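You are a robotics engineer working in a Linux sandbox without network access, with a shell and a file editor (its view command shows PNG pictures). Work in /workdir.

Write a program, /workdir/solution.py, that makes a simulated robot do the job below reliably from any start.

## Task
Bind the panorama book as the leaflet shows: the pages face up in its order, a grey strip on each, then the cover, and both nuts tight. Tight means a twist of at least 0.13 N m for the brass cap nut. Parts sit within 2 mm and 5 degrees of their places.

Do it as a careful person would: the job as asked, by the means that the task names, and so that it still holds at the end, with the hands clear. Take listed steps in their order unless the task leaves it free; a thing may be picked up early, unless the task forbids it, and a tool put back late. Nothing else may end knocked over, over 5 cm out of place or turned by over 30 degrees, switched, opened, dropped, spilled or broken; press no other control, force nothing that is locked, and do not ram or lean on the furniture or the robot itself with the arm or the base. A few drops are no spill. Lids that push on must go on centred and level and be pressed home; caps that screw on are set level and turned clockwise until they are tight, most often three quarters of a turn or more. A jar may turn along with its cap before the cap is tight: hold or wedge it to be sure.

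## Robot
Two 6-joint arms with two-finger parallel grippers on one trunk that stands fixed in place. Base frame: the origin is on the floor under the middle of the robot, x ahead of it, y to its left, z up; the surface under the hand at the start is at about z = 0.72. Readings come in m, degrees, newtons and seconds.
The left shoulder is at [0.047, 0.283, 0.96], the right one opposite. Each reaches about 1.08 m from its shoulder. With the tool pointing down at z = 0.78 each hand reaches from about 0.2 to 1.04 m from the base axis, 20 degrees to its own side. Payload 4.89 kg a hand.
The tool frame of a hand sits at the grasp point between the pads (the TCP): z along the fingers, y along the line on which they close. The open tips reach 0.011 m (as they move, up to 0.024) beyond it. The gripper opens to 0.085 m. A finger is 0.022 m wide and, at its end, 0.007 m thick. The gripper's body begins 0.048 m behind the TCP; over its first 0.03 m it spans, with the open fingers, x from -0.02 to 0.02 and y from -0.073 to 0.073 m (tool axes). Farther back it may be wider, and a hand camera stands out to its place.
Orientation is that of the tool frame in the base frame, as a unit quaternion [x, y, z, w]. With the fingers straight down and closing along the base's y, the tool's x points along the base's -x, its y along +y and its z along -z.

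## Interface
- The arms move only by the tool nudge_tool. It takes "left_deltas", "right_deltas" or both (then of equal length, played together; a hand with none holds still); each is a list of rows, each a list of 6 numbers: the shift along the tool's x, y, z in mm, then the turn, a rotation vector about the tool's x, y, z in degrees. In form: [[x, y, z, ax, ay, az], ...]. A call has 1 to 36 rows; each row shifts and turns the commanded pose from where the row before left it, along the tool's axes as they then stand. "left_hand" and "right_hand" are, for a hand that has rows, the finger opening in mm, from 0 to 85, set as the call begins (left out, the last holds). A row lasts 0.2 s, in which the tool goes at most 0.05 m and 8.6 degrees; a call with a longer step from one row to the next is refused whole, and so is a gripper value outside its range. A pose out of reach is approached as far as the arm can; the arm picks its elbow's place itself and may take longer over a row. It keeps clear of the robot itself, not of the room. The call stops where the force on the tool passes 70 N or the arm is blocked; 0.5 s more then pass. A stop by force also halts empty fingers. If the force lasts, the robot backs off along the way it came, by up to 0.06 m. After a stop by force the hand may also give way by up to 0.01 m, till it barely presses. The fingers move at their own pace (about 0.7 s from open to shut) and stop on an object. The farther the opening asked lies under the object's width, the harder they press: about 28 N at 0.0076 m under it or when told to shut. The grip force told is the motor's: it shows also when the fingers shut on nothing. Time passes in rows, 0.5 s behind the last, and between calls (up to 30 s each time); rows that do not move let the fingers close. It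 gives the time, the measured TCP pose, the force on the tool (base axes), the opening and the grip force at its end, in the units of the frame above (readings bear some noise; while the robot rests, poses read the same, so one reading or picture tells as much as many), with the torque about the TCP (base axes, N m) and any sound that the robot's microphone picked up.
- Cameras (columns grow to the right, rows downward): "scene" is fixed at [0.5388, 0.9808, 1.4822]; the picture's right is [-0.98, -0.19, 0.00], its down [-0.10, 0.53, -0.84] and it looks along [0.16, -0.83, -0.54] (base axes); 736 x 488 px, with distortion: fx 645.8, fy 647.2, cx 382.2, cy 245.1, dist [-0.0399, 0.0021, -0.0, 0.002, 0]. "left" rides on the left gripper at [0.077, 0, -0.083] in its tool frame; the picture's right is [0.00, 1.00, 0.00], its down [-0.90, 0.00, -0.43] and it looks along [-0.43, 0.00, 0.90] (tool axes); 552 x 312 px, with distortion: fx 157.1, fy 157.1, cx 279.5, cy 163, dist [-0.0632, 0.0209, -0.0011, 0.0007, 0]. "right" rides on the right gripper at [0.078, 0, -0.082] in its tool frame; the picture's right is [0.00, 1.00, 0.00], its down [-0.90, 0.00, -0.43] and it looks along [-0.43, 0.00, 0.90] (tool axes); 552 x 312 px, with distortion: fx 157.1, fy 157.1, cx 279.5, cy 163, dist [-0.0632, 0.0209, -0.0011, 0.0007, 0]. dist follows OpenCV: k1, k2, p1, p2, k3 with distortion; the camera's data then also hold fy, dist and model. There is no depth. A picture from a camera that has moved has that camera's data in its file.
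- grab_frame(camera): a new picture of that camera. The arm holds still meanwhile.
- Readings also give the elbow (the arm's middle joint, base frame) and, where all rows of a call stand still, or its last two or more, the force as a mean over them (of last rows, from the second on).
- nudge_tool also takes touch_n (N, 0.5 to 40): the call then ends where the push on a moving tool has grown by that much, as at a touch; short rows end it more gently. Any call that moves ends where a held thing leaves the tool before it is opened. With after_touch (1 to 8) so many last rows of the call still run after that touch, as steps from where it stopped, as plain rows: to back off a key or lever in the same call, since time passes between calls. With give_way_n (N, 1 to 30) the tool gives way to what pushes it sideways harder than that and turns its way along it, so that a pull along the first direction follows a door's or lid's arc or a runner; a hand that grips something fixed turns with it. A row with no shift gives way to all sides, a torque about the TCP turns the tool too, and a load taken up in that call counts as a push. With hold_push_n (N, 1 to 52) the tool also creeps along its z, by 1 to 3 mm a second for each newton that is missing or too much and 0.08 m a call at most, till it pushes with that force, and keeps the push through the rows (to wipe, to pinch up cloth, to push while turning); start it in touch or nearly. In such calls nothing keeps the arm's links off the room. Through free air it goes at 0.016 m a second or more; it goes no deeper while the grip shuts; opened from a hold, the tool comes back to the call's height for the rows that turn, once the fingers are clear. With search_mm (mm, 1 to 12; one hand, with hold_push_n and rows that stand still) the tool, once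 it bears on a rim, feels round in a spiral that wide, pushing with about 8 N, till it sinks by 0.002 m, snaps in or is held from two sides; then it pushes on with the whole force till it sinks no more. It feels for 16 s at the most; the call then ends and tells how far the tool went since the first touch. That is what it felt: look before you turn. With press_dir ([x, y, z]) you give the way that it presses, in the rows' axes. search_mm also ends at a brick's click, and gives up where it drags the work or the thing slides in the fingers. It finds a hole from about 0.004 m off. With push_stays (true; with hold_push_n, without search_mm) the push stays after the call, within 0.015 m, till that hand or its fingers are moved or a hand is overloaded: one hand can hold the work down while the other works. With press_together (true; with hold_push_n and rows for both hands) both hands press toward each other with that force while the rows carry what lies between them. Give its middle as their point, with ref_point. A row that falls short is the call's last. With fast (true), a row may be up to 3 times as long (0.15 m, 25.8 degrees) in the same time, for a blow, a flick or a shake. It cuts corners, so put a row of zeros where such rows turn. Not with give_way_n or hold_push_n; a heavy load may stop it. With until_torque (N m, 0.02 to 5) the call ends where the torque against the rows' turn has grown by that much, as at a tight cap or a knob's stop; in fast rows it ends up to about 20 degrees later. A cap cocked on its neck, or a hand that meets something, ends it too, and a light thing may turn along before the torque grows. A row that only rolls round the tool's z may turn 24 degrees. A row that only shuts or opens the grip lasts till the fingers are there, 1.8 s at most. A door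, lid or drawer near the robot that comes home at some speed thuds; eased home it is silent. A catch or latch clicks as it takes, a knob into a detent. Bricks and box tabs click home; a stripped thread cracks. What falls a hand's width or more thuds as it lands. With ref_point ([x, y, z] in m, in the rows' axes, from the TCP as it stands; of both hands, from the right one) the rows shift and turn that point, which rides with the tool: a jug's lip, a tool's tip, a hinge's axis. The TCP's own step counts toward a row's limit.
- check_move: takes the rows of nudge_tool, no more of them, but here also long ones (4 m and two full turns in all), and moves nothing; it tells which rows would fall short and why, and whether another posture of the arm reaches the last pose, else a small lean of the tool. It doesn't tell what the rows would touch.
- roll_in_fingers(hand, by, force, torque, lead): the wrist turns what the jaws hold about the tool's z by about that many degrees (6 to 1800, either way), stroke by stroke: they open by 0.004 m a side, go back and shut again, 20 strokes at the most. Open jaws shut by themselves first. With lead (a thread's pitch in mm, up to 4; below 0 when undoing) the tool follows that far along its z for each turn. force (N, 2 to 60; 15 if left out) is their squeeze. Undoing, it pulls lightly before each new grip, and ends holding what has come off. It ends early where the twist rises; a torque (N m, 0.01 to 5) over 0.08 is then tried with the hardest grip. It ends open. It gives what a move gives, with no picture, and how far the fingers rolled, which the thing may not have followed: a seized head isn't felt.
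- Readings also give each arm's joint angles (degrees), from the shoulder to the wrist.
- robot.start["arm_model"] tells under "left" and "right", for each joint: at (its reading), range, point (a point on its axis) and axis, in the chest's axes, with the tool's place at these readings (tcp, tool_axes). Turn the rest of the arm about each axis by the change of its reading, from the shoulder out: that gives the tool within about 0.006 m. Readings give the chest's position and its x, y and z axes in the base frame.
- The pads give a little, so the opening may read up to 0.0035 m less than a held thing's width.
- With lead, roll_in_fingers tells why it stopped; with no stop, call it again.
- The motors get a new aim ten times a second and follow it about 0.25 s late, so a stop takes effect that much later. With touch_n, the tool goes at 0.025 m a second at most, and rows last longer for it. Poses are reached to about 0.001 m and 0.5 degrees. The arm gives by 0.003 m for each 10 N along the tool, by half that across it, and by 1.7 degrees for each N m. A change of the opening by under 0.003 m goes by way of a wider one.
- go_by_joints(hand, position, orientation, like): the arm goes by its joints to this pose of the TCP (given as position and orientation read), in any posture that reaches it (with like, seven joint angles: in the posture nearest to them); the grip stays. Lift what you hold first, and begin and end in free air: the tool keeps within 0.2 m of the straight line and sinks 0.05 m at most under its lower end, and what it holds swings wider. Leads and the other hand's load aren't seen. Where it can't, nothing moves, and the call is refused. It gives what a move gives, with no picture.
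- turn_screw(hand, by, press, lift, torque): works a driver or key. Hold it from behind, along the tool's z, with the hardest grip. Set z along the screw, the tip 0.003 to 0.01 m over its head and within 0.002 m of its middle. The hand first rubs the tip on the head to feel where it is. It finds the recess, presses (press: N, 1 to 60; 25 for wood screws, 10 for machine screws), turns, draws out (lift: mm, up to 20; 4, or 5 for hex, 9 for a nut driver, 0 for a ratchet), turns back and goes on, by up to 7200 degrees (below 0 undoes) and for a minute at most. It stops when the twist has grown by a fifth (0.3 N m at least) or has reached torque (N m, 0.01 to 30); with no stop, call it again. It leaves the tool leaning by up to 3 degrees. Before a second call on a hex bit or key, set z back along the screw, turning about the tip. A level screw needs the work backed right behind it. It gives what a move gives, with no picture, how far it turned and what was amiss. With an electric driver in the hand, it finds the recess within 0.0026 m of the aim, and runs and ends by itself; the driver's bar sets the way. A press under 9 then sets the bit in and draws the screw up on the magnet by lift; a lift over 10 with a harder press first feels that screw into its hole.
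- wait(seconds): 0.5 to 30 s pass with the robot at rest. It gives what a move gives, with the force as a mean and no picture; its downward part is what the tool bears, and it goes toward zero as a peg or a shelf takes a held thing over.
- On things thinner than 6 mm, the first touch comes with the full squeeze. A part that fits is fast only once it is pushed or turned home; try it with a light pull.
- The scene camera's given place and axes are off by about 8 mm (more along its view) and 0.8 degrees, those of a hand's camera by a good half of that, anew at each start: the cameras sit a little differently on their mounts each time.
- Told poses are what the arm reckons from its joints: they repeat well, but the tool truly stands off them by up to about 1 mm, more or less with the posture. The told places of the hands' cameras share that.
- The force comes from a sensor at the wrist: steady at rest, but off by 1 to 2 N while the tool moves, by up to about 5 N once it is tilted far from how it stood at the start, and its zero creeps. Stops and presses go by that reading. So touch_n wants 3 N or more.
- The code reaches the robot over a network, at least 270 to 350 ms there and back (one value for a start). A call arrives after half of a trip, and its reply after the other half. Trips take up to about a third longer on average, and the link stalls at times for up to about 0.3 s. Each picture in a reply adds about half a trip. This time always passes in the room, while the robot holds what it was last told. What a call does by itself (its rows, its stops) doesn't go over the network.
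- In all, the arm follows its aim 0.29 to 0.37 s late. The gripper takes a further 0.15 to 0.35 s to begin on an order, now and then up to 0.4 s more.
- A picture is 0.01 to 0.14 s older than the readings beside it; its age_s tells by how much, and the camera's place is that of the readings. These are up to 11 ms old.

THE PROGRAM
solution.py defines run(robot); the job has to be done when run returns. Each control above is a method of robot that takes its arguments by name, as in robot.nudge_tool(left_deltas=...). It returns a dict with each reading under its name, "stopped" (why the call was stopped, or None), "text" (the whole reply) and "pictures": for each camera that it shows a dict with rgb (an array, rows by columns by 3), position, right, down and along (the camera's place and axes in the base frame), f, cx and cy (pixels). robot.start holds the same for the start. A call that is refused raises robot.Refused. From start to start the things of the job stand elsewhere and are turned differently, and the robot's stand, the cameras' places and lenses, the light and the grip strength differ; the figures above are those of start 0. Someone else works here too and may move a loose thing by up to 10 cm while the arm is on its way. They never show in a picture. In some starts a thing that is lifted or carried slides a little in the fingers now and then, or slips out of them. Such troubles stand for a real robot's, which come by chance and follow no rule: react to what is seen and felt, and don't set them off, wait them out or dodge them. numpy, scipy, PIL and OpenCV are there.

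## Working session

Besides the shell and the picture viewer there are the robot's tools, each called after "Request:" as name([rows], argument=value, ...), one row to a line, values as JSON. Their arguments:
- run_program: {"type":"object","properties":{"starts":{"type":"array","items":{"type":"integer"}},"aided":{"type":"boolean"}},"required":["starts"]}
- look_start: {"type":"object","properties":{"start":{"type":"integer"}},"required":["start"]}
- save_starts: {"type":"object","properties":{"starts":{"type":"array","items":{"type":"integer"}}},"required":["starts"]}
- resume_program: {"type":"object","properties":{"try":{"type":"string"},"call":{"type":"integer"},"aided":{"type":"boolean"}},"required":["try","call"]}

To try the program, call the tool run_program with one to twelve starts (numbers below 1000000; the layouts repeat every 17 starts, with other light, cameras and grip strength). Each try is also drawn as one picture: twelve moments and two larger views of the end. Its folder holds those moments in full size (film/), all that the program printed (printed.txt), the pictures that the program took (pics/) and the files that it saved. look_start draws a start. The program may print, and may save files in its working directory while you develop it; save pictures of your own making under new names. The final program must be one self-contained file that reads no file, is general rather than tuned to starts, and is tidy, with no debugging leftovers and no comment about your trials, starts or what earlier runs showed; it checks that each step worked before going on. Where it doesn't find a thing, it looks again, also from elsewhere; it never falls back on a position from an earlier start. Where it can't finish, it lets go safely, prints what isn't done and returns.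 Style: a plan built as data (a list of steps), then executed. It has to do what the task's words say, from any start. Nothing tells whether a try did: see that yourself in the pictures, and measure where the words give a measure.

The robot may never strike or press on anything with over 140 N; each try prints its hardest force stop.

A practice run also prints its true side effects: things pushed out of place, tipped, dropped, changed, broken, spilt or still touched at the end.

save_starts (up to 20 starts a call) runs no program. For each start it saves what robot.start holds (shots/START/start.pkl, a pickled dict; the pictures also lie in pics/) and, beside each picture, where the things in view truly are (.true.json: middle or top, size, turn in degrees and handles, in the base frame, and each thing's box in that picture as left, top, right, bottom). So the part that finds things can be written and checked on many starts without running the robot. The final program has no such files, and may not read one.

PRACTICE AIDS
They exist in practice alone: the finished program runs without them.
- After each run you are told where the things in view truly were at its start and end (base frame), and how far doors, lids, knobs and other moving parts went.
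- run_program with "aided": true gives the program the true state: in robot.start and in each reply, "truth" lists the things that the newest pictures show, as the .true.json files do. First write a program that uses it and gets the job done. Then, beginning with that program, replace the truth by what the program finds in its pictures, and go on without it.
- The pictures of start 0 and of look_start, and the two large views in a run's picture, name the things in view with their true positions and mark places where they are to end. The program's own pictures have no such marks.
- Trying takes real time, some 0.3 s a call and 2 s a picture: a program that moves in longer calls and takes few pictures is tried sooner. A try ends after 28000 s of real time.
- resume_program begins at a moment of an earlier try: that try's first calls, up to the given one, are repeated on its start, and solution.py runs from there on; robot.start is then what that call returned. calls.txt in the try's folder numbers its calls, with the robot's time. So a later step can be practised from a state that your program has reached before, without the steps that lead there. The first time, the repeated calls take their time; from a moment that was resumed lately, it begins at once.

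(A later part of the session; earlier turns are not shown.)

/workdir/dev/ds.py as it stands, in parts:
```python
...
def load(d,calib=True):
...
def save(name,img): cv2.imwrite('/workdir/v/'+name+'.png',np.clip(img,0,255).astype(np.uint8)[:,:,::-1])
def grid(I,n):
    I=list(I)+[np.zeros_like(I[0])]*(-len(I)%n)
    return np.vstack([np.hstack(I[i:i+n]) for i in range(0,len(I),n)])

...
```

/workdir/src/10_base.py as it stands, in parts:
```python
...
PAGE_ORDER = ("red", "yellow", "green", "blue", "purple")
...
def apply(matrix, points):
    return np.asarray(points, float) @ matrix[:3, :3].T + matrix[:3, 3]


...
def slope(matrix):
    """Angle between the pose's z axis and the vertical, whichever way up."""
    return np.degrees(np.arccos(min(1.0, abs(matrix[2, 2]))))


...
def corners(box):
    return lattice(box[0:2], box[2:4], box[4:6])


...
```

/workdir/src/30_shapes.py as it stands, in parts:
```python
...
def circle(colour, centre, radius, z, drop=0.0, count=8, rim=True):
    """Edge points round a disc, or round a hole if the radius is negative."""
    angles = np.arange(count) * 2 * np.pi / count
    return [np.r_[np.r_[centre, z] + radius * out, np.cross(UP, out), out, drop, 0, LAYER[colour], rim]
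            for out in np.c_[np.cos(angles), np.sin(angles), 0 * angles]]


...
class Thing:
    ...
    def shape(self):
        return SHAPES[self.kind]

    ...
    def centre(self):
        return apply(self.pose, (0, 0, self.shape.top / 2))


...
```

```bash
cd /workdir; cat src/30_shapes.py
```

```text
# ------------------------------------------------------------------------------------ shapes
# A part's frame lies in the middle of its underside: x along its length, y toward its holes.

HALF_LENGTH, HALF_WIDTH = 70.0, 28.0
HOLE_X, HOLE_Y, HOLE_RADIUS = 45.0, 20.0, 3.25
PAGE, HINGE, STRIP, COVER, NUT = 5.5, 2.0, 3.5, 4.0, 11.5
NUT_RADIUS, POST_RADIUS, POST = 9.0, 2.5, 39.0
BED = 20.0
RESTS = ("rest", "short rest")
OPPONENTS = np.array([(1, -1, 0), (0, -1, 1), (0.13, 0.13, 0.13)]).T


def line(colour, start, end, z, drop=0.0, rim=True, spacing=7.0):
    """Edge points, with the named colour to the left of the way from start to end.

    A row holds: point, direction, outward normal, height of the side that shares its colour, radius (of an
    upright rod), colour layer, and whether the colour ends there.
    """
    start, end = np.r_[start, z][:3], np.r_[end, z][:3]
    count = max(2, round(np.linalg.norm(end - start) / spacing))
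    along = unit(end - start)
    return [np.r_[start + (end - start) * (k + 0.5) / count, along, unit(np.cross(along, UP)), drop, 0, LAYER[colour], rim]
            for k in range(count)]


def chain(colour, points, z, drop=0.0, **options):
    return [row for a, b in zip(points, points[1:]) for row in line(colour, a, b, z, drop, **options)]


def frame(colour, x, y0, y1, z, drop=0.0, **options):
    return chain(colour, [(-x, y0), (x, y0), (x, y1), (-x, y1), (-x, y0)], z, drop, **options)


def circle(colour, centre, radius, z, drop=0.0, count=8, rim=True):
    """Edge points round a disc, or round a hole if the radius is negative."""
    angles = np.arange(count) * 2 * np.pi / count
    return [np.r_[np.r_[centre, z] + radius * out, np.cross(UP, out), out, drop, 0, LAYER[colour], rim]
            for out in np.c_[np.cos(angles), np.sin(angles), 0 * angles]]


def holes(colour, y, z):
    return [row for x in (-HOLE_X, HOLE_X) for row in circle(colour, (x, y), -HOLE_RADIUS, z, rim=False)]


def posts():
    sides = [np.r_[x, HOLE_Y, z, UP, 0, 0, 0, 0, side * POST_RADIUS, LAYER["yellow"], 0]
             for x in (-HOLE_X, HOLE_X) for side in (-1, 1) for z in np.linspace(4, POST - 1, 14)]
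    return sides + [row for x in (-HOLE_X, HOLE_X) for row in circle("yellow", (x, HOLE_Y), POST_RADIUS, POST, rim=False)]


class Shape:
    """What is known of a kind of thing: its solids, its edges and how it may lie."""

    def __init__(self, solids, edges, levels, play, marks=(), insets=(2.5,), ground="ground", half_turn=False):
        self.solids, self.levels, self.half_turn = solids, levels, half_turn
        self.play = np.r_[play[:3], np.radians(play[3:])]
        rows = np.array(edges)
        self.points, self.along, self.outward = rows[:, 0:3], rows[:, 3:6], rows[:, 6:9]
        self.drop, self.radius, self.layer, self.rim = rows[:, 9], rows[:, 10], rows[:, 11].astype(int), rows[:, 12] > 0
        points, outward, layer = self.points[self.rim], self.outward[self.rim], self.layer[self.rim]
        inside = np.vstack([points - inset * outward for inset in insets])
        outside = np.vstack([points + (inset + 2) * outward for inset in insets])
        layer = np.tile(layer, len(insets))
        spots = [(inside, layer, 1.0), (inside, LAYER[ground], -0.7), (outside, layer, -0.6)]
        spots += [(np.linspace(a, b, 8), LAYER[colour], weight) for colour, a, b, weight in marks]
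        self.spots = np.vstack([p for p, _, _ in spots])
        self.spot_layer = np.hstack([np.broadcast_to(k, len(p)) for p, k, _ in spots])
        self.spot_weight = np.hstack([np.full(len(p), w) for p, _, w in spots]) / len(inside)
        self.inside = slice(len(inside))
        self.corners = np.vstack([corners(box) for box in solids])
        self.top = self.corners[:, 2].max()

    def outline(self, place, view):
        """The edge points that make the shape's outline in a view, and their outward normals."""
        sight = apply(inverse(place), view.pose[:3, 3]) - self.points
        outward = self.outward + np.sign(self.radius)[:, None] * unit(np.cross(sight, UP))
        lowered = self.drop * (np.sum(sight * self.outward, 1) > 0)
        return self.points + np.abs(self.radius)[:, None] * outward - lowered[:, None] * UP, outward


LOOSE = dict(levels=(1, 9, 18), play=(4, 4, 5, 12, 5, 4))
X, Y = HALF_LENGTH, HALF_WIDTH


def page_shape(colour):
    edges = (frame(colour, X, -Y, 10, PAGE, PAGE / 2) + holes("white", HOLE_Y, HINGE)
             + chain("white", [(X, 10), (X, Y), (-X, Y), (-X, 10)], HINGE)
             + frame(colour, 62, -23, 5, PAGE, rim=False, spacing=12))
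    return Shape([(-X, X, -Y, 10, 0, PAGE), (-X, X, 10, Y, 0, HINGE)], edges, **LOOSE)


def rest_shape(half):
    return Shape([(-75, 75, -half, half, 0, 8), (-60, -52, -half, half, 8, 17), (52, 60, -half, half, 8, 17)],
                 frame("wood", 75, -half, half, 8, 8, spacing=12), (0,), (4, 4, 0, 0, 0, 3),
                 [(colour, (x, -half + 22, 8), (x, half - 22, 8), weight)
                  for x in (-45, -15, 15, 45) for colour, weight in (("wood", 1.5), ("table", -1.5))],
                 insets=(3, 10), ground="table", half_turn=True)


SHAPES = {colour: page_shape(colour) for colour in PAGE_ORDER}
SHAPES["strip"] = Shape([(-X, X, -8, 8, 0, STRIP)], frame("grey", X, -8, 8, STRIP, spacing=5.5) + holes("grey", 0, STRIP),
                        marks=[("grey", (x, -0.5, STRIP), (x, 0.5, STRIP), -0.2) for x in (-HOLE_X, HOLE_X)], half_turn=True, **LOOSE)
SHAPES["cover"] = Shape([(-X, X, -Y, Y, 0, COVER)], frame("leather", X, -Y, Y, COVER, COVER) + holes("leather", HOLE_Y, COVER),
                        marks=[("leather", (-40, y, COVER), (40, y, COVER), np.sign(y)) for y in (-11, -7, 9, 13)], **LOOSE)
SHAPES["nut"] = Shape([(-NUT_RADIUS, NUT_RADIUS, -NUT_RADIUS, NUT_RADIUS, 0, NUT)],
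                      circle("yellow", (0, 0), NUT_RADIUS, NUT, NUT / 2, 20), (0, 8), (3, 3, 0, 0, 0, 0), insets=(3,))
SHAPES["book"] = Shape([(-X - 11, X + 11, -35, 35, -BED, 0), (-X - 11, -X, -35, 35, 0, 10), (X, X + 11, -35, 35, 0, 10)],
                       frame("leather", X, -Y, Y, 0, COVER / 2) + posts(), (BED,), (3, 3, 1, 0, 0, 3),
                       [("wood", (x, -25, 6), (x, 25, 6), 1) for x in (-76, 76)]
                       + [("yellow", (x, HOLE_Y, POST - 9), (x, HOLE_Y, POST - 1), 3) for x in (-HOLE_X, HOLE_X)], ground="table")
SHAPES["rest"] = rest_shape(125)
SHAPES["short rest"] = rest_shape(115)
SHAPES["leaflet"] = Shape([(-215, 215, z * 0.47 - 4, 190, 0, z + 15) for z in range(0, 260, 15)], line("white", (-210, 0), (210, 0), 0, spacing=12), (0,), (8, 4, 0, 0, 0, 2), insets=(4,))


@dataclass(eq=False)
class Thing:
    kind: str
    pose: np.ndarray
    score: float = 0.0

    @property
    def shape(self):
        return SHAPES[self.kind]

    @property
    def centre(self):
        return apply(self.pose, (0, 0, self.shape.top / 2))


# ------------------------------------------------------------------------- finding the things

def best_views(thing, views, count=4):
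    """The views that show most of a thing, from nearest by, each with a weight."""
    points = apply(thing.pose, thing.shape.points)
    rated = []
    for view in views:
        shown = sample(view.clear, view.project(points)[None]).mean()
        sight = view.pose[:3, 3] - points.mean(0)
        if shown > 0.3 and np.hypot(*sight[:2]) < 60 + 1.3 * sight[2]:
            rated.append((shown * sight[2] / np.linalg.norm(sight) ** 2, view))
    return sorted(rated, key=lambda pair: -pair[0])[:count]


def spot_values(shape, places, rated):
    """For each of several poses and each spot of the shape: how well it is seen, and in its colour."""
    points = np.einsum("pij,nj->pni", places[:, :3, :3], shape.spots) + places[:, None, :3, 3]
    seen = coloured = 0.0
    for weight, view in rated:
        pixels = view.project(points)
        shown = weight * sample(view.clear, pixels)
        seen, coloured = seen + shown, coloured + shown * view.colour_at(pixels, shape.spot_layer)
    return seen / rated[0][0], coloured / (seen + 0.02 * rated[0][0])


def rate(thing, views):
    """How much of the thing the views can show, and how well that matches (1 at best)."""
    rated = best_views(thing, views)
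    if not rated:
        return 0.0, 0.0
    shape = thing.shape
    seen, values = (row[0] for row in spot_values(shape, thing.pose[None], rated))
    shown = np.mean(seen[shape.inside] > 0.3)
    return shown, values @ shape.spot_weight / max(shown, 0.5)


def settle(thing, views, spread=1.0, rounds=10):
    """Moves a thing to where its colours match best, by random search."""
    rated, shape = best_views(thing, views), thing.shape
    if not rated:
        return thing
    chance = np.random.default_rng(0)
    mean, play = np.zeros(6), shape.play * spread
    for _ in range(rounds):
        trials = mean + play * np.r_[np.zeros((1, 6)), chance.normal(size=(59, 6))]
        places = np.tile(np.eye(4), (len(trials), 1, 1))
        places[:, :3, :3], places[:, :3, 3] = Rotation.from_rotvec(trials[:, 3:]).as_matrix(), trials[:, :3]
        places = thing.pose @ places
        lowest = (places[:, 2, :3] @ shape.corners.T).min(1) + places[:, 2, 3]
        scores = spot_values(shape, places, rated)[1] @ shape.spot_weight - 0.03 * np.maximum(0, TABLE - 1 - lowest)
        elite = trials[np.argsort(-scores)[:10]]
        play = 0.45 * play + 0.55 * np.sqrt(np.mean((elite - (mean + elite.mean(0)) / 2) ** 2, 0))
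        mean = elite.mean(0)
    return Thing(thing.kind, thing.pose @ twist(mean))


def find_edges(shape, place, view, reach):
    """Points of the shape's outline, where the picture shows them, their normals and weights."""
    points, outward = shape.outline(place, view)
    places, normals = edge_normals(lambda p: view.project(apply(place, p)), points, shape.along, outward)
    steps = np.arange(-reach - 2, reach + 2.01, 0.5)
    pixels = places[:, None] + steps[:, None] * normals[:, None]
    shades = sample(view.rgb, pixels, cv2.INTER_CUBIC)
    shades /= shades.mean(1, keepdims=True) + 4
    change = np.linalg.norm((shades[:, 6:-2] - shades[:, 2:-6]) @ OPPONENTS, axis=2)
    colour = view.colour_at(pixels, shape.layer[:, None])
    ending = np.where(shape.rim[:, None], np.maximum(colour[:, :-8] - colour[:, 8:], 0), 0.7)
    nearness = np.exp(-0.5 * (steps[4:-4] / reach) ** 2)
    best = (np.sqrt(change) * ending * nearness).argmax(1)
    rows = np.arange(len(best))
    found = peak(change * (np.abs(np.arange(change.shape[1]) - best[:, None]) <= 2))
    weights = ending[rows, best] * np.minimum(change[rows, best] / 0.12, 1) * (np.abs(steps[4] + 0.5 * found) < reach - 0.4)
    places = places + (steps[4] + 0.5 * found)[:, None] * normals
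    weights *= sample(view.clear, places[None])[0] > 0.99
    keep = weights > 0.2
    return points[keep], places[keep], normals[keep], weights[keep]


def fit_edges(shape, place, views, play=None, reaches=(4, 2.5, 2)):
    """The pose, near the given one, at which the shape's edges lie on those in the pictures."""
    play = shape.play if play is None else play
    state = np.zeros(6)
    for reach in reaches:
        found = [(view, *find_edges(shape, place @ twist(state * play), view, reach)) for view in views]

        def misfit(x):
            moved = place @ twist(x * play)
            gaps = [weights * tamed(np.sum((view.project(apply(moved, points)) - places) * normals, 1) / (0.25 * reach))
                    for view, points, places, normals, weights in found]
            return np.hstack([gap * np.sqrt(25 / max(len(gap), 25)) for gap in gaps] + [x / 2])

        state = least_squares(misfit, state, max_nfev=12).x
    return place @ twist(state * play)


def measure(thing, views, spread=1.0):
    """The thing as the views show it, searched for round the given pose."""
    if spread:
        thing = settle(thing, views, spread)
    chosen = [view for _, view in best_views(thing, views)]
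    thing = Thing(thing.kind, fit_edges(thing.shape, thing.pose, chosen))
    thing.score = rate(thing, views)[1]
    return thing
```

```bash
cd /workdir; cat src/35_scene.py; cat dev/rec.py dev/collect.py dev/ds.py dev/t12.py
```

```text
def measure_anew(guess, views):
    """As measure, but also trying what the guess is easily mistaken for."""
    def likelihood(candidate):
        return candidate.score - 0.002 * slope(candidate.pose) + 0.12 * (candidate.kind == "rest")

    thing = measure(guess, views)
    kind, rivals = thing.kind, []
    if kind in ("cover", "book") or (kind in PAGE_ORDER and thing.score < 0.6):
        rivals.append(Thing(kind, thing.pose @ turn("z", 180)))
    if kind in RESTS:
        rivals += [Thing(other, thing.pose @ pose((0, y, 0))) for other in RESTS for y in (-10, 10) if other != kind]
    if thing.score < 0.75 and thing.shape.play[3]:
        level = pose(thing.pose[:3, 3] + UP * 3) @ turn("z", heading(thing.pose))
        rivals += [Thing(kind, level @ turn("x", roll)) for roll in (-50, -22, 22, 50)]
        rivals += [Thing(kind, thing.pose @ pose((x, 0, 0))) for x in ((-30, -15, 0, 15, 30) if kind == "strip" else (0,))]
    return max([thing] + [measure(rival, views) for rival in rivals], key=likelihood)


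class Chart:
    """What the views show, laid out on level planes over the table, one map for each colour."""

    CELL, MARGIN, BORDER = 2.0, 280.0, 115

    def __init__(self, views):
        places = np.array([view.pose[:2, 3] for view in views])
        self.views, self.planes = views, {}
        self.origin = places.min(0) - self.MARGIN
        self.size = np.ceil((np.ptp(places, axis=0) + 2 * self.MARGIN) / self.CELL).astype(int)
        self.cells = self.origin + self.CELL * lattice(*map(range, self.size)).reshape(*self.size, 2)
        self.open = np.ones(self.size, np.uint8)

    def pixels(self, points):
        return ((points[..., :2] - self.origin) / self.CELL)[..., ::-1]

    def plane(self, height):
        if height not in self.planes:
            maps, total = np.zeros((len(LAYER), *self.size), np.float32), np.zeros(self.size, np.float32)
            for view in self.views:
                corner = ((view.pose[:2, 3] - self.MARGIN - self.origin) / self.CELL).astype(int)
                window = tuple(slice(c, c + int(2 * self.MARGIN / self.CELL)) for c in corner)
                cells = self.cells[window]
                pixels = view.project(np.dstack([cells, np.full(cells.shape[:2], height)])).astype(np.float32)
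                slant = np.linalg.norm(cells - view.pose[:2, 3], axis=2) / (view.pose[2, 3] - height)
                weight = (sample(view.clear, pixels) * np.exp(-3 * slant ** 2)).astype(np.float32)
                total[window] += weight
                for layer, colour in zip(maps, np.split(view.layers, len(LAYER))):
                    layer[window] += weight * sample(colour, pixels)
            self.planes[height] = maps / (255 * (total + 1e-3))
        return self.planes[height] * self.open

    def close(self, thing):
        """Takes the thing's patch out of the maps."""
        cv2.fillConvexPoly(self.open, cv2.convexHull(self.pixels(footprint(thing, 2)).round().astype(np.int32)), 0)

    def table(self):
        """A map of as much of the table as the views show: how far inside its edge each cell lies."""
        ground = cv2.blur(self.plane(TABLE)[LAYER["ground"]], (3, 3)) > 0.6
        ground = cv2.morphologyEx(ground.astype(np.uint8), cv2.MORPH_OPEN, np.ones((9, 9), np.uint8))
        parts = cv2.findContours(cv2.dilate(ground, np.ones((41, 41), np.uint8)), cv2.RETR_EXTERNAL, cv2.CHAIN_APPROX_NONE)[0]
        ground &= cv2.fillPoly(np.zeros_like(ground), [max(parts, key=cv2.contourArea)], 1)
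        top = cv2.fillConvexPoly(np.zeros_like(ground), cv2.convexHull(cv2.findNonZero(ground)), 1)
        return cv2.distanceTransform(top, cv2.DIST_L2, 3) * self.CELL

    def best_guess(self, kind):
        """The level pose at which a kind of thing matches the maps best."""
        shape, best = SHAPES[kind], Thing(kind, np.eye(4))
        width = np.ptp(shape.points, axis=0)[:2].min()
        stride = 1 if kind in ("strip", "nut") else 3 if kind in RESTS else 2
        yaws = {"nut": (0,), "leaflet": range(-120, -59, 2)}.get(kind, range(0, 180 if shape.half_turn else 360, 4))
        for level in shape.levels:
            maps = self.plane(TABLE + min((0, 5, 13, 22), key=lambda z: abs(z - level - np.median(shape.spots[:, 2]))))
            around = cv2.blur(maps[shape.layer[0]], (int(width / self.CELL) + 3,) * 2)[::stride, ::stride]
            seeds = np.argwhere(around > min(0.6 * around.max(), 0.4)) * stride
            if around.max() < 0.06:
                continue
            maps = np.pad(maps, ((0, 0), (0, self.BORDER), (0, self.BORDER)))
            steps = np.array([maps.shape[2], 1])
            for yaw, narrowing in itertools.product(yaws, (1, 0.75) if kind in PAGE_ORDER and level else (1,)):
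                offsets = (apply(turn("z", yaw), shape.spots * (1, narrowing, 1))[:, :2] / self.CELL).round().astype(int)
                spots = offsets @ steps + shape.spot_layer * maps[0].size
                scores = maps.ravel()[(seeds @ steps)[:, None] + spots] @ np.float32(shape.spot_weight)
                if scores.max() > best.score:
                    place = pose(np.r_[self.cells[tuple(seeds[scores.argmax()])], TABLE + level]) @ turn("z", yaw)
                    best = Thing(kind, place, scores.max())
        return best


def footprint(thing, margin=0.0):
    points = thing.shape.corners
    return apply(thing.pose, points + margin * np.sign(points - points.mean(0)) * (1, 1, 0))


def overlap(thing, other):
    """The share of a thing's rim that lies over or under the other thing."""
    points = apply(inverse(other.pose) @ thing.pose, thing.shape.spots[thing.shape.inside])[:, :2]
    box = other.shape.corners[:, :2]
    return np.mean(np.all((points > box.min(0)) & (points < box.max(0)), 1))


# Kinds that are searched for together, how many of them at most, and the match that is enough.
SEARCH = (((*PAGE_ORDER, "cover"), 6, 0.5), (("strip",), 6, 0.25), (("nut",), 3, 0.4), (RESTS, 4, 0.35))
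HIDING = {"book": (np.eye(4), (-HALF_LENGTH, HALF_LENGTH, -HALF_WIDTH, HALF_WIDTH, 0, POST + 4)),
          "leaflet": (turn("x", -25), (-225, 225, -5, 10, -5, 310))}


class Scene:
    """The things on the table, as last seen."""

    def __init__(self, views):
        self.things, self.fixed, self.bound = [], {}, []
        self.overview = Chart(views)
        self.table = self.overview.table()
        for kind in ("leaflet", "book"):
            shown = self.masked(views)
            chart, found = Chart(shown), []
            for _ in range(2):
                guess = chart.best_guess(kind)
                if guess.score > 0.3:
                    found.append(measure_anew(guess, shown))
                    chart.close(guess)
            if any(thing.score > 0.45 for thing in found):
                self.fixed[kind] = max(found, key=lambda thing: thing.score)

    def of_kind(self, kind):
        return [thing for thing in self.things if thing.kind == kind]

    def inside_table(self, points):
        return sample(self.table, self.overview.pixels(points))

    def masked(self, views):
        """The views, less what lies off the table and what the book or the leaflet hides."""
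        masked = []
        for view in views:
            rays = view.camera.rays @ view.pose[:3, :3].T
            ground = view.pose[:3, 3] + rays * (view.pose[2, 3] - TABLE) / np.maximum(-rays[..., 2:], 1e-3)
            hidden = self.inside_table(ground) < 3
            for kind, thing in self.fixed.items():
                hidden |= view.shows(thing.pose @ HIDING[kind][0], HIDING[kind][1])
            masked.append(view.without(hidden))
        return masked

    def update(self, views):
        """Checks the known things against the views and adds what else they show."""
        views = self.masked(views)
        chart, things = Chart(views), []
        for kinds, count, enough in SEARCH:
            sure, doubtful, unseen = [], [], []
            for thing in (thing for thing in self.things if thing.kind in kinds):
                shown, score = rate(thing, views)
                if shown < 0.6:
                    unseen.append(thing)
                elif score > (0.7 * thing.score if thing.kind in RESTS else 0.68):
                    sure.append(thing)
                elif score > 0.6 * enough:
                    doubtful.append(measure(thing, views, 0.5))
            for thing in sure + unseen:
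                chart.close(thing)
            sure += self.search(chart, kinds, count - len(sure), enough, sure + unseen, [thing.kind for thing in sure])
            for thing in [thing for thing in doubtful if thing.score > 0.8 * enough] + unseen:
                if not any(overlap(thing, other) > 0.5 if kinds[0] not in PAGE_ORDER else other.kind == thing.kind for other in sure):
                    sure.append(thing)
                    chart.close(thing)
            things += sure
        self.things = things

    def search(self, chart, kinds, count, enough, known, settled):
        """Up to `count` more things of these kinds, the best matches first."""
        single = kinds[0] in PAGE_ORDER
        guesses = {kind: chart.best_guess(kind) for kind in kinds if not (single and kind in settled + self.bound)}
        found = []
        for _ in range(count + 3):
            guess = max(guesses.values(), key=lambda thing: thing.score, default=None)
            if guess is None or guess.score < 0.15 or len(found) >= count:
                break
            thing = measure_anew(guess, chart.views)
            if thing.score > enough and all(overlap(thing, other) < 0.6 for other in known + found):
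                found.append(thing)
                chart.close(thing)
                if single:
                    del guesses[thing.kind]
            elif single:
                del guesses[guess.kind]
                continue
            else:
                chart.close(guess)
            guesses = {kind: chart.best_guess(kind) if overlap(old, guess) > 0.1 or not single else old
                       for kind, old in guesses.items()}
        return found

# ---- DEV ----
import pickle as _pk, time as _tm, sys as _sys, traceback as _tb
class Rec:
    def __init__(s,r):
        s._r=r; s.start=r.start; s.Refused=r.Refused; s.log=[('start',{},s._strip(r.start),'')]; s.tag=''; s.truth={}; s._note(r.start)
    def _note(s,r):
        for t in r.get('truth') or []: s.truth[(t['name'],tuple(t['centre']))]=t
    def _strip(s,r):
        r=dict(r); r['pictures']={c:{k:v for k,v in p.items() if k!='rgb'} for c,p in (r.get('pictures') or {}).items()}; return r
    def __getattr__(s,n):
        f=getattr(s._r,n)
        def g(**k):
            r=f(**k); s._note(r); s.log.append((n,k,s._strip(r),s.tag)); return r
        return g
_run=run
def run(robot):
    rec=Rec(robot); out=_sys.stdout; f=open('out.txt','w'); t0=_tm.time(); c0=_tm.process_time()
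    class W:
        def write(s,t): f.write(t if t=='\n' or t==' ' or not s.nl else '[%d] '%(len(rec.log)-1)+t); s.nl=t.endswith('\n')
        def flush(s): pass
        nl=True
    _sys.stdout=W()
    try: _run(rec)
    except Exception: f.write(_tb.format_exc()); print(_tb.format_exc()[-600:],file=out)
    finally:
        _sys.stdout=out; f.close(); _pk.dump(rec.log,open('rec.pkl','wb'))
        print(open('out.txt').read()[-200:],'real %.0f cpu %.0f'%(_tm.time()-t0,_tm.process_time()-c0))
SURVEY = {"right": ((600,-430,0,0),(740,-430,0,0),(840,-430,0,15),(830,-170,0,18),(730,-170,0,0),(600,-170,0,0),(720,-290,90,0),(760,-160,-90,0)),
          "left": ((600,280,0,0),(740,280,0,0),(840,280,0,15),(810,50,0,22),(720,50,0,0),(600,50,0,0),(720,40,90,0),(760,220,-90,0))}
def run(robot):
    arms={s:Arm(robot,s) for s in ('left','right')}
    park={'left':tool_pose((500,600,1020),0),'right':tool_pose((500,-600,1020),0)}
    arms['left'].move(park['left'])
    done=set()
    for h in ('right','left'):
        a=arms[h]
        for x,y,yaw,lean in SURVEY[h]:
            T=tool_pose((0,0,0),yaw,np.radians(lean)*np.cross(a.outward(np.array([x,y,0.])),UP)[:2]); T=shifted(T,np.array([x,y,975])-(T@a.camera.told)[:3,3])
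            T2=a.drawn_in(T,8); why=a.move(T2); robot.tag='survey'; a.look(); print(h,x,y,T2[:3,3].round(),(T2-T)[:3,3].round(),why,(a.measured()-a.aim)[:3,3].round(1),np.round(a.posture(a.aim)[:2],1),a.reading[h+'_joint angles'])
        things=[t for t in robot.truth.values() if any(k in t['name'] for k in ('album page','spacer','album cover','nut')) and ((t['centre'][1]>0)==(h=='left') or 'back' in t['name'])]
        for t in sorted(things,key=lambda t:t['centre'][1]):
            c=np.array(t['centre'])*1000; best=None
            if 'back' in t['name'] and np.linalg.norm((c-a.base)[:2])>980: continue
            for lean in range(0,45,5):
                for yaw in (t['yaw'],t['yaw']+180):
                    P=[twist(np.r_[c[:2],735,np.radians(lean)*np.cross(a.outward(c),UP)])@turn('z',yaw)@pose((52,s*55,78))@FINGERS_DOWN for s in (-1,1)]
                    P=[shifted(p,UP*max(0,812-p[2,3])) for p in P]
                    if all(a.reaches(p,6) for p in P):
                        cost=lean*10+abs(a.posture(P[0])[1]-a.posture(a.aim)[1])
                        if best is None or cost<best[0]: best=(cost,P,lean)
            if best is None: print('no view',t['name']); continue
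            for p in best[1]:
                why=a.move(p); robot.tag=t['name']+str(t['centre']); a.look(); print(h,t['name'],best[2],why,(a.measured()-a.aim)[:3,3].round(1),np.round(a.posture(a.aim)[:2],1),a.reading[h+'_joint angles'])
        a.move(shifted(a.aim,UP*100),park[h])
import pickle,glob,os,time,sys,numpy as np
for _f in sorted(glob.glob('/workdir/src/*.py')): exec(compile(open(_f).read(),_f,'exec'))
np.set_printoptions(precision=2,suppress=True,linewidth=190)
def rundir(s): return sorted(glob.glob('/workdir/runs/00[678]_start%d'%(s+17)))[0]
def meas(r,h): return pose(np.array(r[h+'_position'])*1000,Rotation.from_quat(r[h+'_orientation']).as_matrix())
def rd(p): return cv2.imread(p)[:,:,::-1].copy()
def load(d,calib=True):
    if isinstance(d,int): d=rundir(d)
    L=pickle.load(open(d+'/rec.pkl','rb')); s=L[0][2]; cams={}; V={'left':[],'right':[]}; last=s; T={}
    for h in V: s['pictures'][h]['rgb']=rd(d+'/pics/000_%s.png'%h); cams[h]=Camera(s['pictures'][h],meas(s,h))
    fs=sorted(f for f in glob.glob(d+'/pics/*.png') if not os.path.basename(f).startswith('000_')); i=0
    for n,(name,k,r,tag) in enumerate(L):
        for t in r.get('truth') or []: T[(t['name'],tuple(t['centre']))]=t
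        if name=='grab_frame':
            h=k['camera']; p=r['pictures'][h]; p['rgb']=rd(fs[i]); assert h in fs[i]; i+=1
            v=View(p,cams[h],last[h+'_gripper_width']*1000,meas(last,h)[:3,3]); v.tag=tag; v.call=n; v.side=h; v.last=last; V[h].append(v)
        elif 'left_position' in r: last=r
    c='/workdir/dev/cache/cal_'+os.path.basename(d)+'.pkl'
    if calib:
        if os.path.exists(c):
            for h,(a,b) in pickle.load(open(c,'rb')).items(): cams[h].fix,cams[h].told=a,b
            for h in V:
                for v in V[h]: v.clear=cams[h].clear_of_gripper(v.opening)
                if V[h]: cams[h].tone=table_tone([v for v in V[h] if v.tag=='survey'])
        else:
            for h in V:
                if V[h]: cams[h].calibrate([v for v in V[h] if v.tag=='survey'])
            pickle.dump({h:(cams[h].fix,cams[h].told) for h in V},open(c,'wb'))
    return V,cams,list(T.values()),s
def save(name,img): cv2.imwrite('/workdir/v/'+name+'.png',np.clip(img,0,255).astype(np.uint8)[:,:,::-1])
def grid(I,n):
    I=list(I)+[np.zeros_like(I[0])]*(-len(I)%n)
    return np.vstack([np.hstack(I[i:i+n]) for i in range(0,len(I),n)])

PAL=np.array([(120,70,40),(230,190,130),(255,255,255),(110,130,150),(255,110,140),(255,0,0),(255,255,0),(0,200,0),(0,80,255),(160,0,255)],float)
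def paint(v): return np.einsum('khw,kc->hwc',v.layers.reshape(-1,312,552)[:len(PAL)]/255,PAL)*(0.4+0.6*v.clear[...,None])

def overlay(v,things,k=2):
    im=cv2.resize(v.rgb,None,fx=k,fy=k,interpolation=cv2.INTER_CUBIC).clip(0,255).astype(np.uint8).copy()
    for t in things:
        P=t.shape.outline(t.pose,v)[0]; Q=apply(t.pose,P); px=v.project(Q); ok=apply(inverse(v.pose),Q)[:,2]>30
        for p in px[ok]: cv2.circle(im,tuple(((p+0.5)*k*16-8).astype(int)),12,(0,255,255) if t.kind!='strip' else (0,255,0),-1,cv2.LINE_AA,4)
    return im
def truth_of(T):
    o=[]
    for t in T:
        n=t['name']; k=n.split()[0] if 'album page' in n else 'strip' if 'spacer' in n else 'cover' if 'front' in n else 'book' if 'back' in n else 'nut' if 'nut' in n else ('short rest' if 'strip' in n else 'rest') if 'rest' in n else 'leaflet' if 'leaflet' in n else None
        if k: o.append((k,np.array(t['centre'])*1000,t))
    return o
from ds import *
def compare(s,things,T,tol=4):
    tr=truth_of(T); used=set(); msg=[]
    for k,c,t in tr:
        if k=='leaflet': c=apply(pose(c)@turn('z',t['yaw']),(0,-96,-133))
        cand=[x for x in things if x.kind.split()[-1]==k.split()[-1] and id(x) not in used]
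        ctr=lambda x:x.centre if k not in HIDING else x.pose[:3,3]+(0,0,17*(k=='book'))
        x=min(cand,key=lambda x:np.linalg.norm(ctr(x)-c),default=None)
        if x is None or np.linalg.norm(ctr(x)-c)>50: msg.append('MISS %s %s'%(k,c[:2])); continue
        used.add(id(x)); e=ctr(x)-c; dy=wrap(heading(x.pose)-t['yaw']); tl=min(t['tilt'],180-t['tilt'])
        if x.shape.half_turn: dy=wrap(2*dy)/2
        if k=='nut': dy=0
        if k=='leaflet': e=e*(0.4,0.2,0)
        if np.linalg.norm(e)>tol or abs(dy)>4 or abs(slope(x.pose)-tl)>9 or x.kind!=k: msg.append('%s%s e%s dy%.0f t%d/%.0f s%.2f'%(x.kind,c[:2],e.round(),dy,tl,slope(x.pose),x.score))
    msg+=['EXTRA %s %s %.2f'%(x.kind,x.centre.round(),x.score) for x in things if id(x) not in used]
    return msg
if __name__=='__main__':
  OUT={}
  for s in map(int,sys.argv[1:]) if sys.argv[1:] else range(17):
    V,cams,T,_=load(s); sv=[v for h in V for v in V[h] if v.tag=='survey']; t0=time.time()
    sc=Scene(sv); t1=time.time(); sc.update(sv)
    print(s,'%.1f %.1f'%(t1-t0,time.time()-t1),'; '.join(compare(s,sc.things+list(sc.fixed.values()),T)))
    pickle.dump(([(t.kind,t.pose,t.score) for t in sc.things+list(sc.fixed.values())],None),open('cache/scene%d.pkl'%s,'wb'))
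```

View /workdir/start0/pics/000_scene.png

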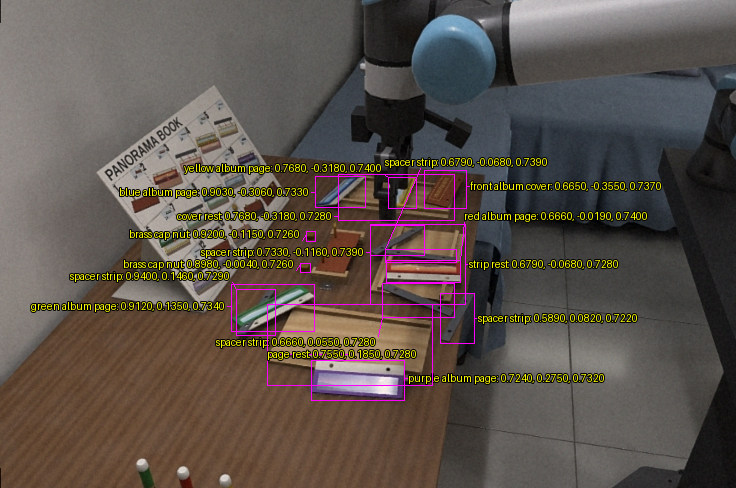

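```bash
cd /workdir; ls v | head -80; ls runs | head -50; ls shots; cat dev/t8.py; cat start0/pics/000_scene.json | head -c 1500; ls shots/0 shots/0/pics 2>/dev/null
```

```text
a.png
b.png
sc0.png
sc1.png
sc2.png
002_start1
003_start0
004_start0
005_start0
005_start3
005_start5
005_start6
006_start22
007_start17
007_start18
007_start19
007_start20
007_start21
007_start23
007_start24
007_start25
008_start26
008_start27
008_start28
008_start29
008_start30
008_start31
008_start32
008_start33
0
1
10
11
12
13
14
15
16
2
3
4
5
6
7
8
9
from ds import *
rng=np.random.default_rng(1); ALL={}
for s in range(17):
    V,cams,T,_=load(s); sv=[v for h in V for v in V[h] if v.tag=='survey']; out=[]; t0=time.time(); msg=''
    for k,c,t in truth_of(T):
        sh=SHAPES[k]; P=pose(c-(0,0,t['size'][2]*500))@turn('z',t['yaw'])
        if k=='book': P[2,3]=740
        if k=='leaflet': P=P@pose((0,-96,0))
        cv=[v for h in V for v in V[h] if v.tag==t['name']+str(t['centre'])]
        a=measure(Thing(k,P),sv); b=max((measure(Thing(k,p),cv+sv) for p in ([a.pose,P]+([P@turn('x',40),P@turn('x',-40)] if t['tilt']>25 else []))),key=lambda x:x.score)
        out.append(b); tl=min(t['tilt'],180-t['tilt'])
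        e=(b.centre-c) if k not in('book','leaflet') else (b.pose-P)[:3,3]
        if np.linalg.norm(e)>2.5 or abs(slope(b.pose)-tl)>3 or np.linalg.norm(a.centre-b.centre)>3 or b.score<0.5: print(s,k,c,'err',e,'tilt %d %.0f %.0f'%(tl,slope(a.pose),slope(b.pose)),'survey',a.centre-b.centre,'%.2f %.2f'%(a.score,b.score))
    ALL[s]=[(t.kind,t.pose,t.score) for t in out]
print(time.time()-t0); pickle.dump(ALL,open('cache/ref.pkl','wb'))
{"position": [0.5388, 0.9808, 1.4822], "right": [-0.982, -0.1891, 0.0], "down": [-0.1025, 0.5323, -0.8403], "along": [0.1589, -0.8252, -0.5421], "f": 645.8, "cx": 382.2, "cy": 245.1, "fy": 647.2, "dist": [-0.0399, 0.0021, -0.0, 0.002, 0], "model": "radial", "age_s": 0.08}shots/0:
pics
start.pkl

shots/0/pics:
000_left.json
000_left.png
000_left.true.json
000_right.json
000_right.png
000_right.true.json
000_scene.json
000_scene.png
000_scene.true.json
```

```bash
cd /workdir/dev; python3 t8.py 2>&1 | tail -30; cat > map.py <<'EOF'
from ds import *
COL={'red':(255,60,60),'yellow':(255,230,0),'green':(0,190,0),'blue':(60,110,255),'purple':(180,60,255),'strip':(130,130,140),'cover':(140,70,30),'nut':(220,180,0),'book':(100,60,30),'rest':(235,205,160),'short rest':(225,195,150),'leaflet':(240,240,240)}
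def drawmap(things,k=0.62,title=''):
    im=np.full((int(620*k),int(1040*k),3),255,np.uint8)
    px=lambda p:np.c_[(500-p[:,1])*k,(1100-p[:,0])*k].round().astype(np.int32)
    for t in sorted(things,key=lambda t:(t.kind not in RESTS+('book','leaflet'),t.centre[2])):
        for i,b in enumerate(t.shape.solids[:1] if t.kind=='leaflet' else t.shape.solids):
            h=cv2.convexHull(px(apply(t.pose,corners(b)))); c=COL[t.kind]
            if t.kind in PAGE_ORDER and i==1: c=(250,250,250)
            cv2.fillConvexPoly(im,h,c); cv2.polylines(im,[h],True,(0,0,0),1)
    for t in things:
        if t.kind not in RESTS+('book','leaflet','nut') :
            p=px(t.centre[None])[0]; cv2.putText(im,'%.0f/%.0f'%(t.centre[2]-720,slope(t.pose)),(p[0]-14,p[1]+3),0,0.33,(0,0,0),1,cv2.LINE_AA)
    for s in (1,-1): cv2.circle(im,tuple(px(np.array([[60,420*s]]))[0].tolist()),int(925*k),(255,150,150),1)
    cv2.putText(im,title,(5,18),0,0.6,(0,0,0),1)
    return im
if __name__=='__main__':
    R=pickle.load(open('cache/ref.pkl','rb'))
    for n,rg in enumerate((range(0,6),range(6,12),range(12,17))):
        save('map%d'%n,grid([drawmap([Thing(*t) for t in R[s]],0.75,str(s)) for s in rg],2))
EOF
python3 map.py
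```

```text
7 purple [810. 163. 738.] err [ 0.01 -1.17  2.13] tilt 8 8 8 survey [-1.19  1.46  2.36] 0.94 0.94
7 leaflet [1118.  117.  853.] err [7.79 6.33 0.  ] tilt 0 0 0 survey [0.01 0.01 0.  ] 0.78 0.78
8 strip [667. 149. 735.] err [ 0.55  2.72 -8.79] tilt 16 13 11 survey [-0.17 -1.45  4.95] 0.00 0.13
8 strip [711. -96. 739.] err [ 0.08  1.34 -0.49] tilt 0 0 0 survey [-0.15 -0.22  0.33] 0.34 0.39
8 nut [992. -72. 726.] err [-2.75  0.55 -0.25] tilt 0 0 0 survey [-0.8  -1.31  0.  ] 0.89 0.95
8 rest [ 777. -334.  728.] err [-0.11  1.47  0.  ] tilt 0 0 0 survey [-0.01  0.    0.  ] 0.47 0.47
8 leaflet [1133.    9.  853.] err [ 3.07 13.18  0.  ] tilt 0 0 0 survey [0. 0. 0.] 0.85 0.85
9 strip [ 871. -326.  730.] err [ 0.23 -0.32 -0.36] tilt 0 1 3 survey [-0.15  0.35 -0.71] 0.31 0.34
9 nut [915. -47. 726.] err [-0.04 -1.47 -0.25] tilt 0 0 0 survey [-1.89  2.47  0.  ] 0.92 0.95
9 rest [ 757. -285.  728.] err [ 0.06 -1.31  0.  ] tilt 0 0 0 survey [0. 0. 0.] 0.47 0.47
9 leaflet [1121. -163.  853.] err [3.24 6.14 0.  ] tilt 0 0 0 survey [0. 0. 0.] 0.88 0.88
10 leaflet [1138.  -35.  853.] err [ 2.72 -1.16  0.  ] tilt 0 0 0 survey [0. 0. 0.] 0.87 0.87
11 strip [962.  43. 722.] err [-0.31 -0.32 -0.74] tilt 0 0 0 survey [ 2.76  0.81 -2.88] 0.70 0.82
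11 strip [704. -81. 739.] err [ 1.26  1.75 -0.71] tilt 0 0 1 survey [-0.33 -0.41  0.56] 0.48 0.50
11 leaflet [1130.  -35.  853.] err [3.27 0.3  0.  ] tilt 0 0 0 survey [0.01 0.28 0.  ] 0.79 0.79
12 yellow [ 677. -367.  737.] err [-0.21 -1.65  0.27] tilt 32 27 28 survey [ 0.05  0.02 -0.53] 0.89 0.98
12 leaflet [1088.  -93.  853.] err [  1.11 -22.43   0.  ] tilt 0 0 0 survey [-0.04 -3.52  0.  ] 0.85 0.86
13 strip [640.  24. 737.] err [-26.56   6.61   3.1 ] tilt 6 5 5 survey [12.03 -3.   -2.5 ] 0.45 0.56
13 strip [631. -62. 738.] err [-40.37 -27.31   3.95] tilt 7 6 6 survey [19.81 13.43 -3.11] 0.25 0.32
13 leaflet [1119. -154.  853.] err [  5.04 -11.65   0.  ] tilt 0 0 0 survey [0. 0. 0.] 0.85 0.85
14 leaflet [1079.   53.  853.] err [ 3.47 10.26  0.  ] tilt 0 0 0 survey [0.25 2.59 0.  ] 0.89 0.89
15 strip [924. -32. 723.] err [-0.17  0.43 -1.25] tilt 1 3 1 survey [ 0.22 -0.23 -1.61] 0.48 0.47
15 rest [ 741. -294.  728.] err [-0.84  0.05  0.  ] tilt 0 0 0 survey [0. 0. 0.] 0.34 0.34
16 strip [951.  55. 722.] err [-0.08 -1.85 -2.4 ] tilt 0 0 1 survey [-0.11  0.18  0.19] 0.77 0.86
16 strip [698.   0. 739.] err [-0.02 -0.19  2.65] tilt 0 1 6 survey [-0.7  -0.33  0.16] 0.77 0.62
16 strip [ 670. -167.  738.] err [ 0.25  1.85 -0.51] tilt 7 13 11 survey [-1.59  1.15  3.96] 0.15 0.19
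16 nut [966.  -3. 726.] err [-0.57  0.53 -0.25] tilt 0 0 0 survey [-3.26 -1.31  0.  ] 0.91 0.80
16 leaflet [1118. -108.  853.] err [ 2.17 26.66  0.  ] tilt 0 0 0 survey [0. 0. 0.] 0.73 0.73
16 book [840.   0. 757.] err [-0.59 -1.23 -0.44] tilt 0 0 0 survey [-0.16  0.57  3.27] 1.91 1.93
6.178265810012817
```

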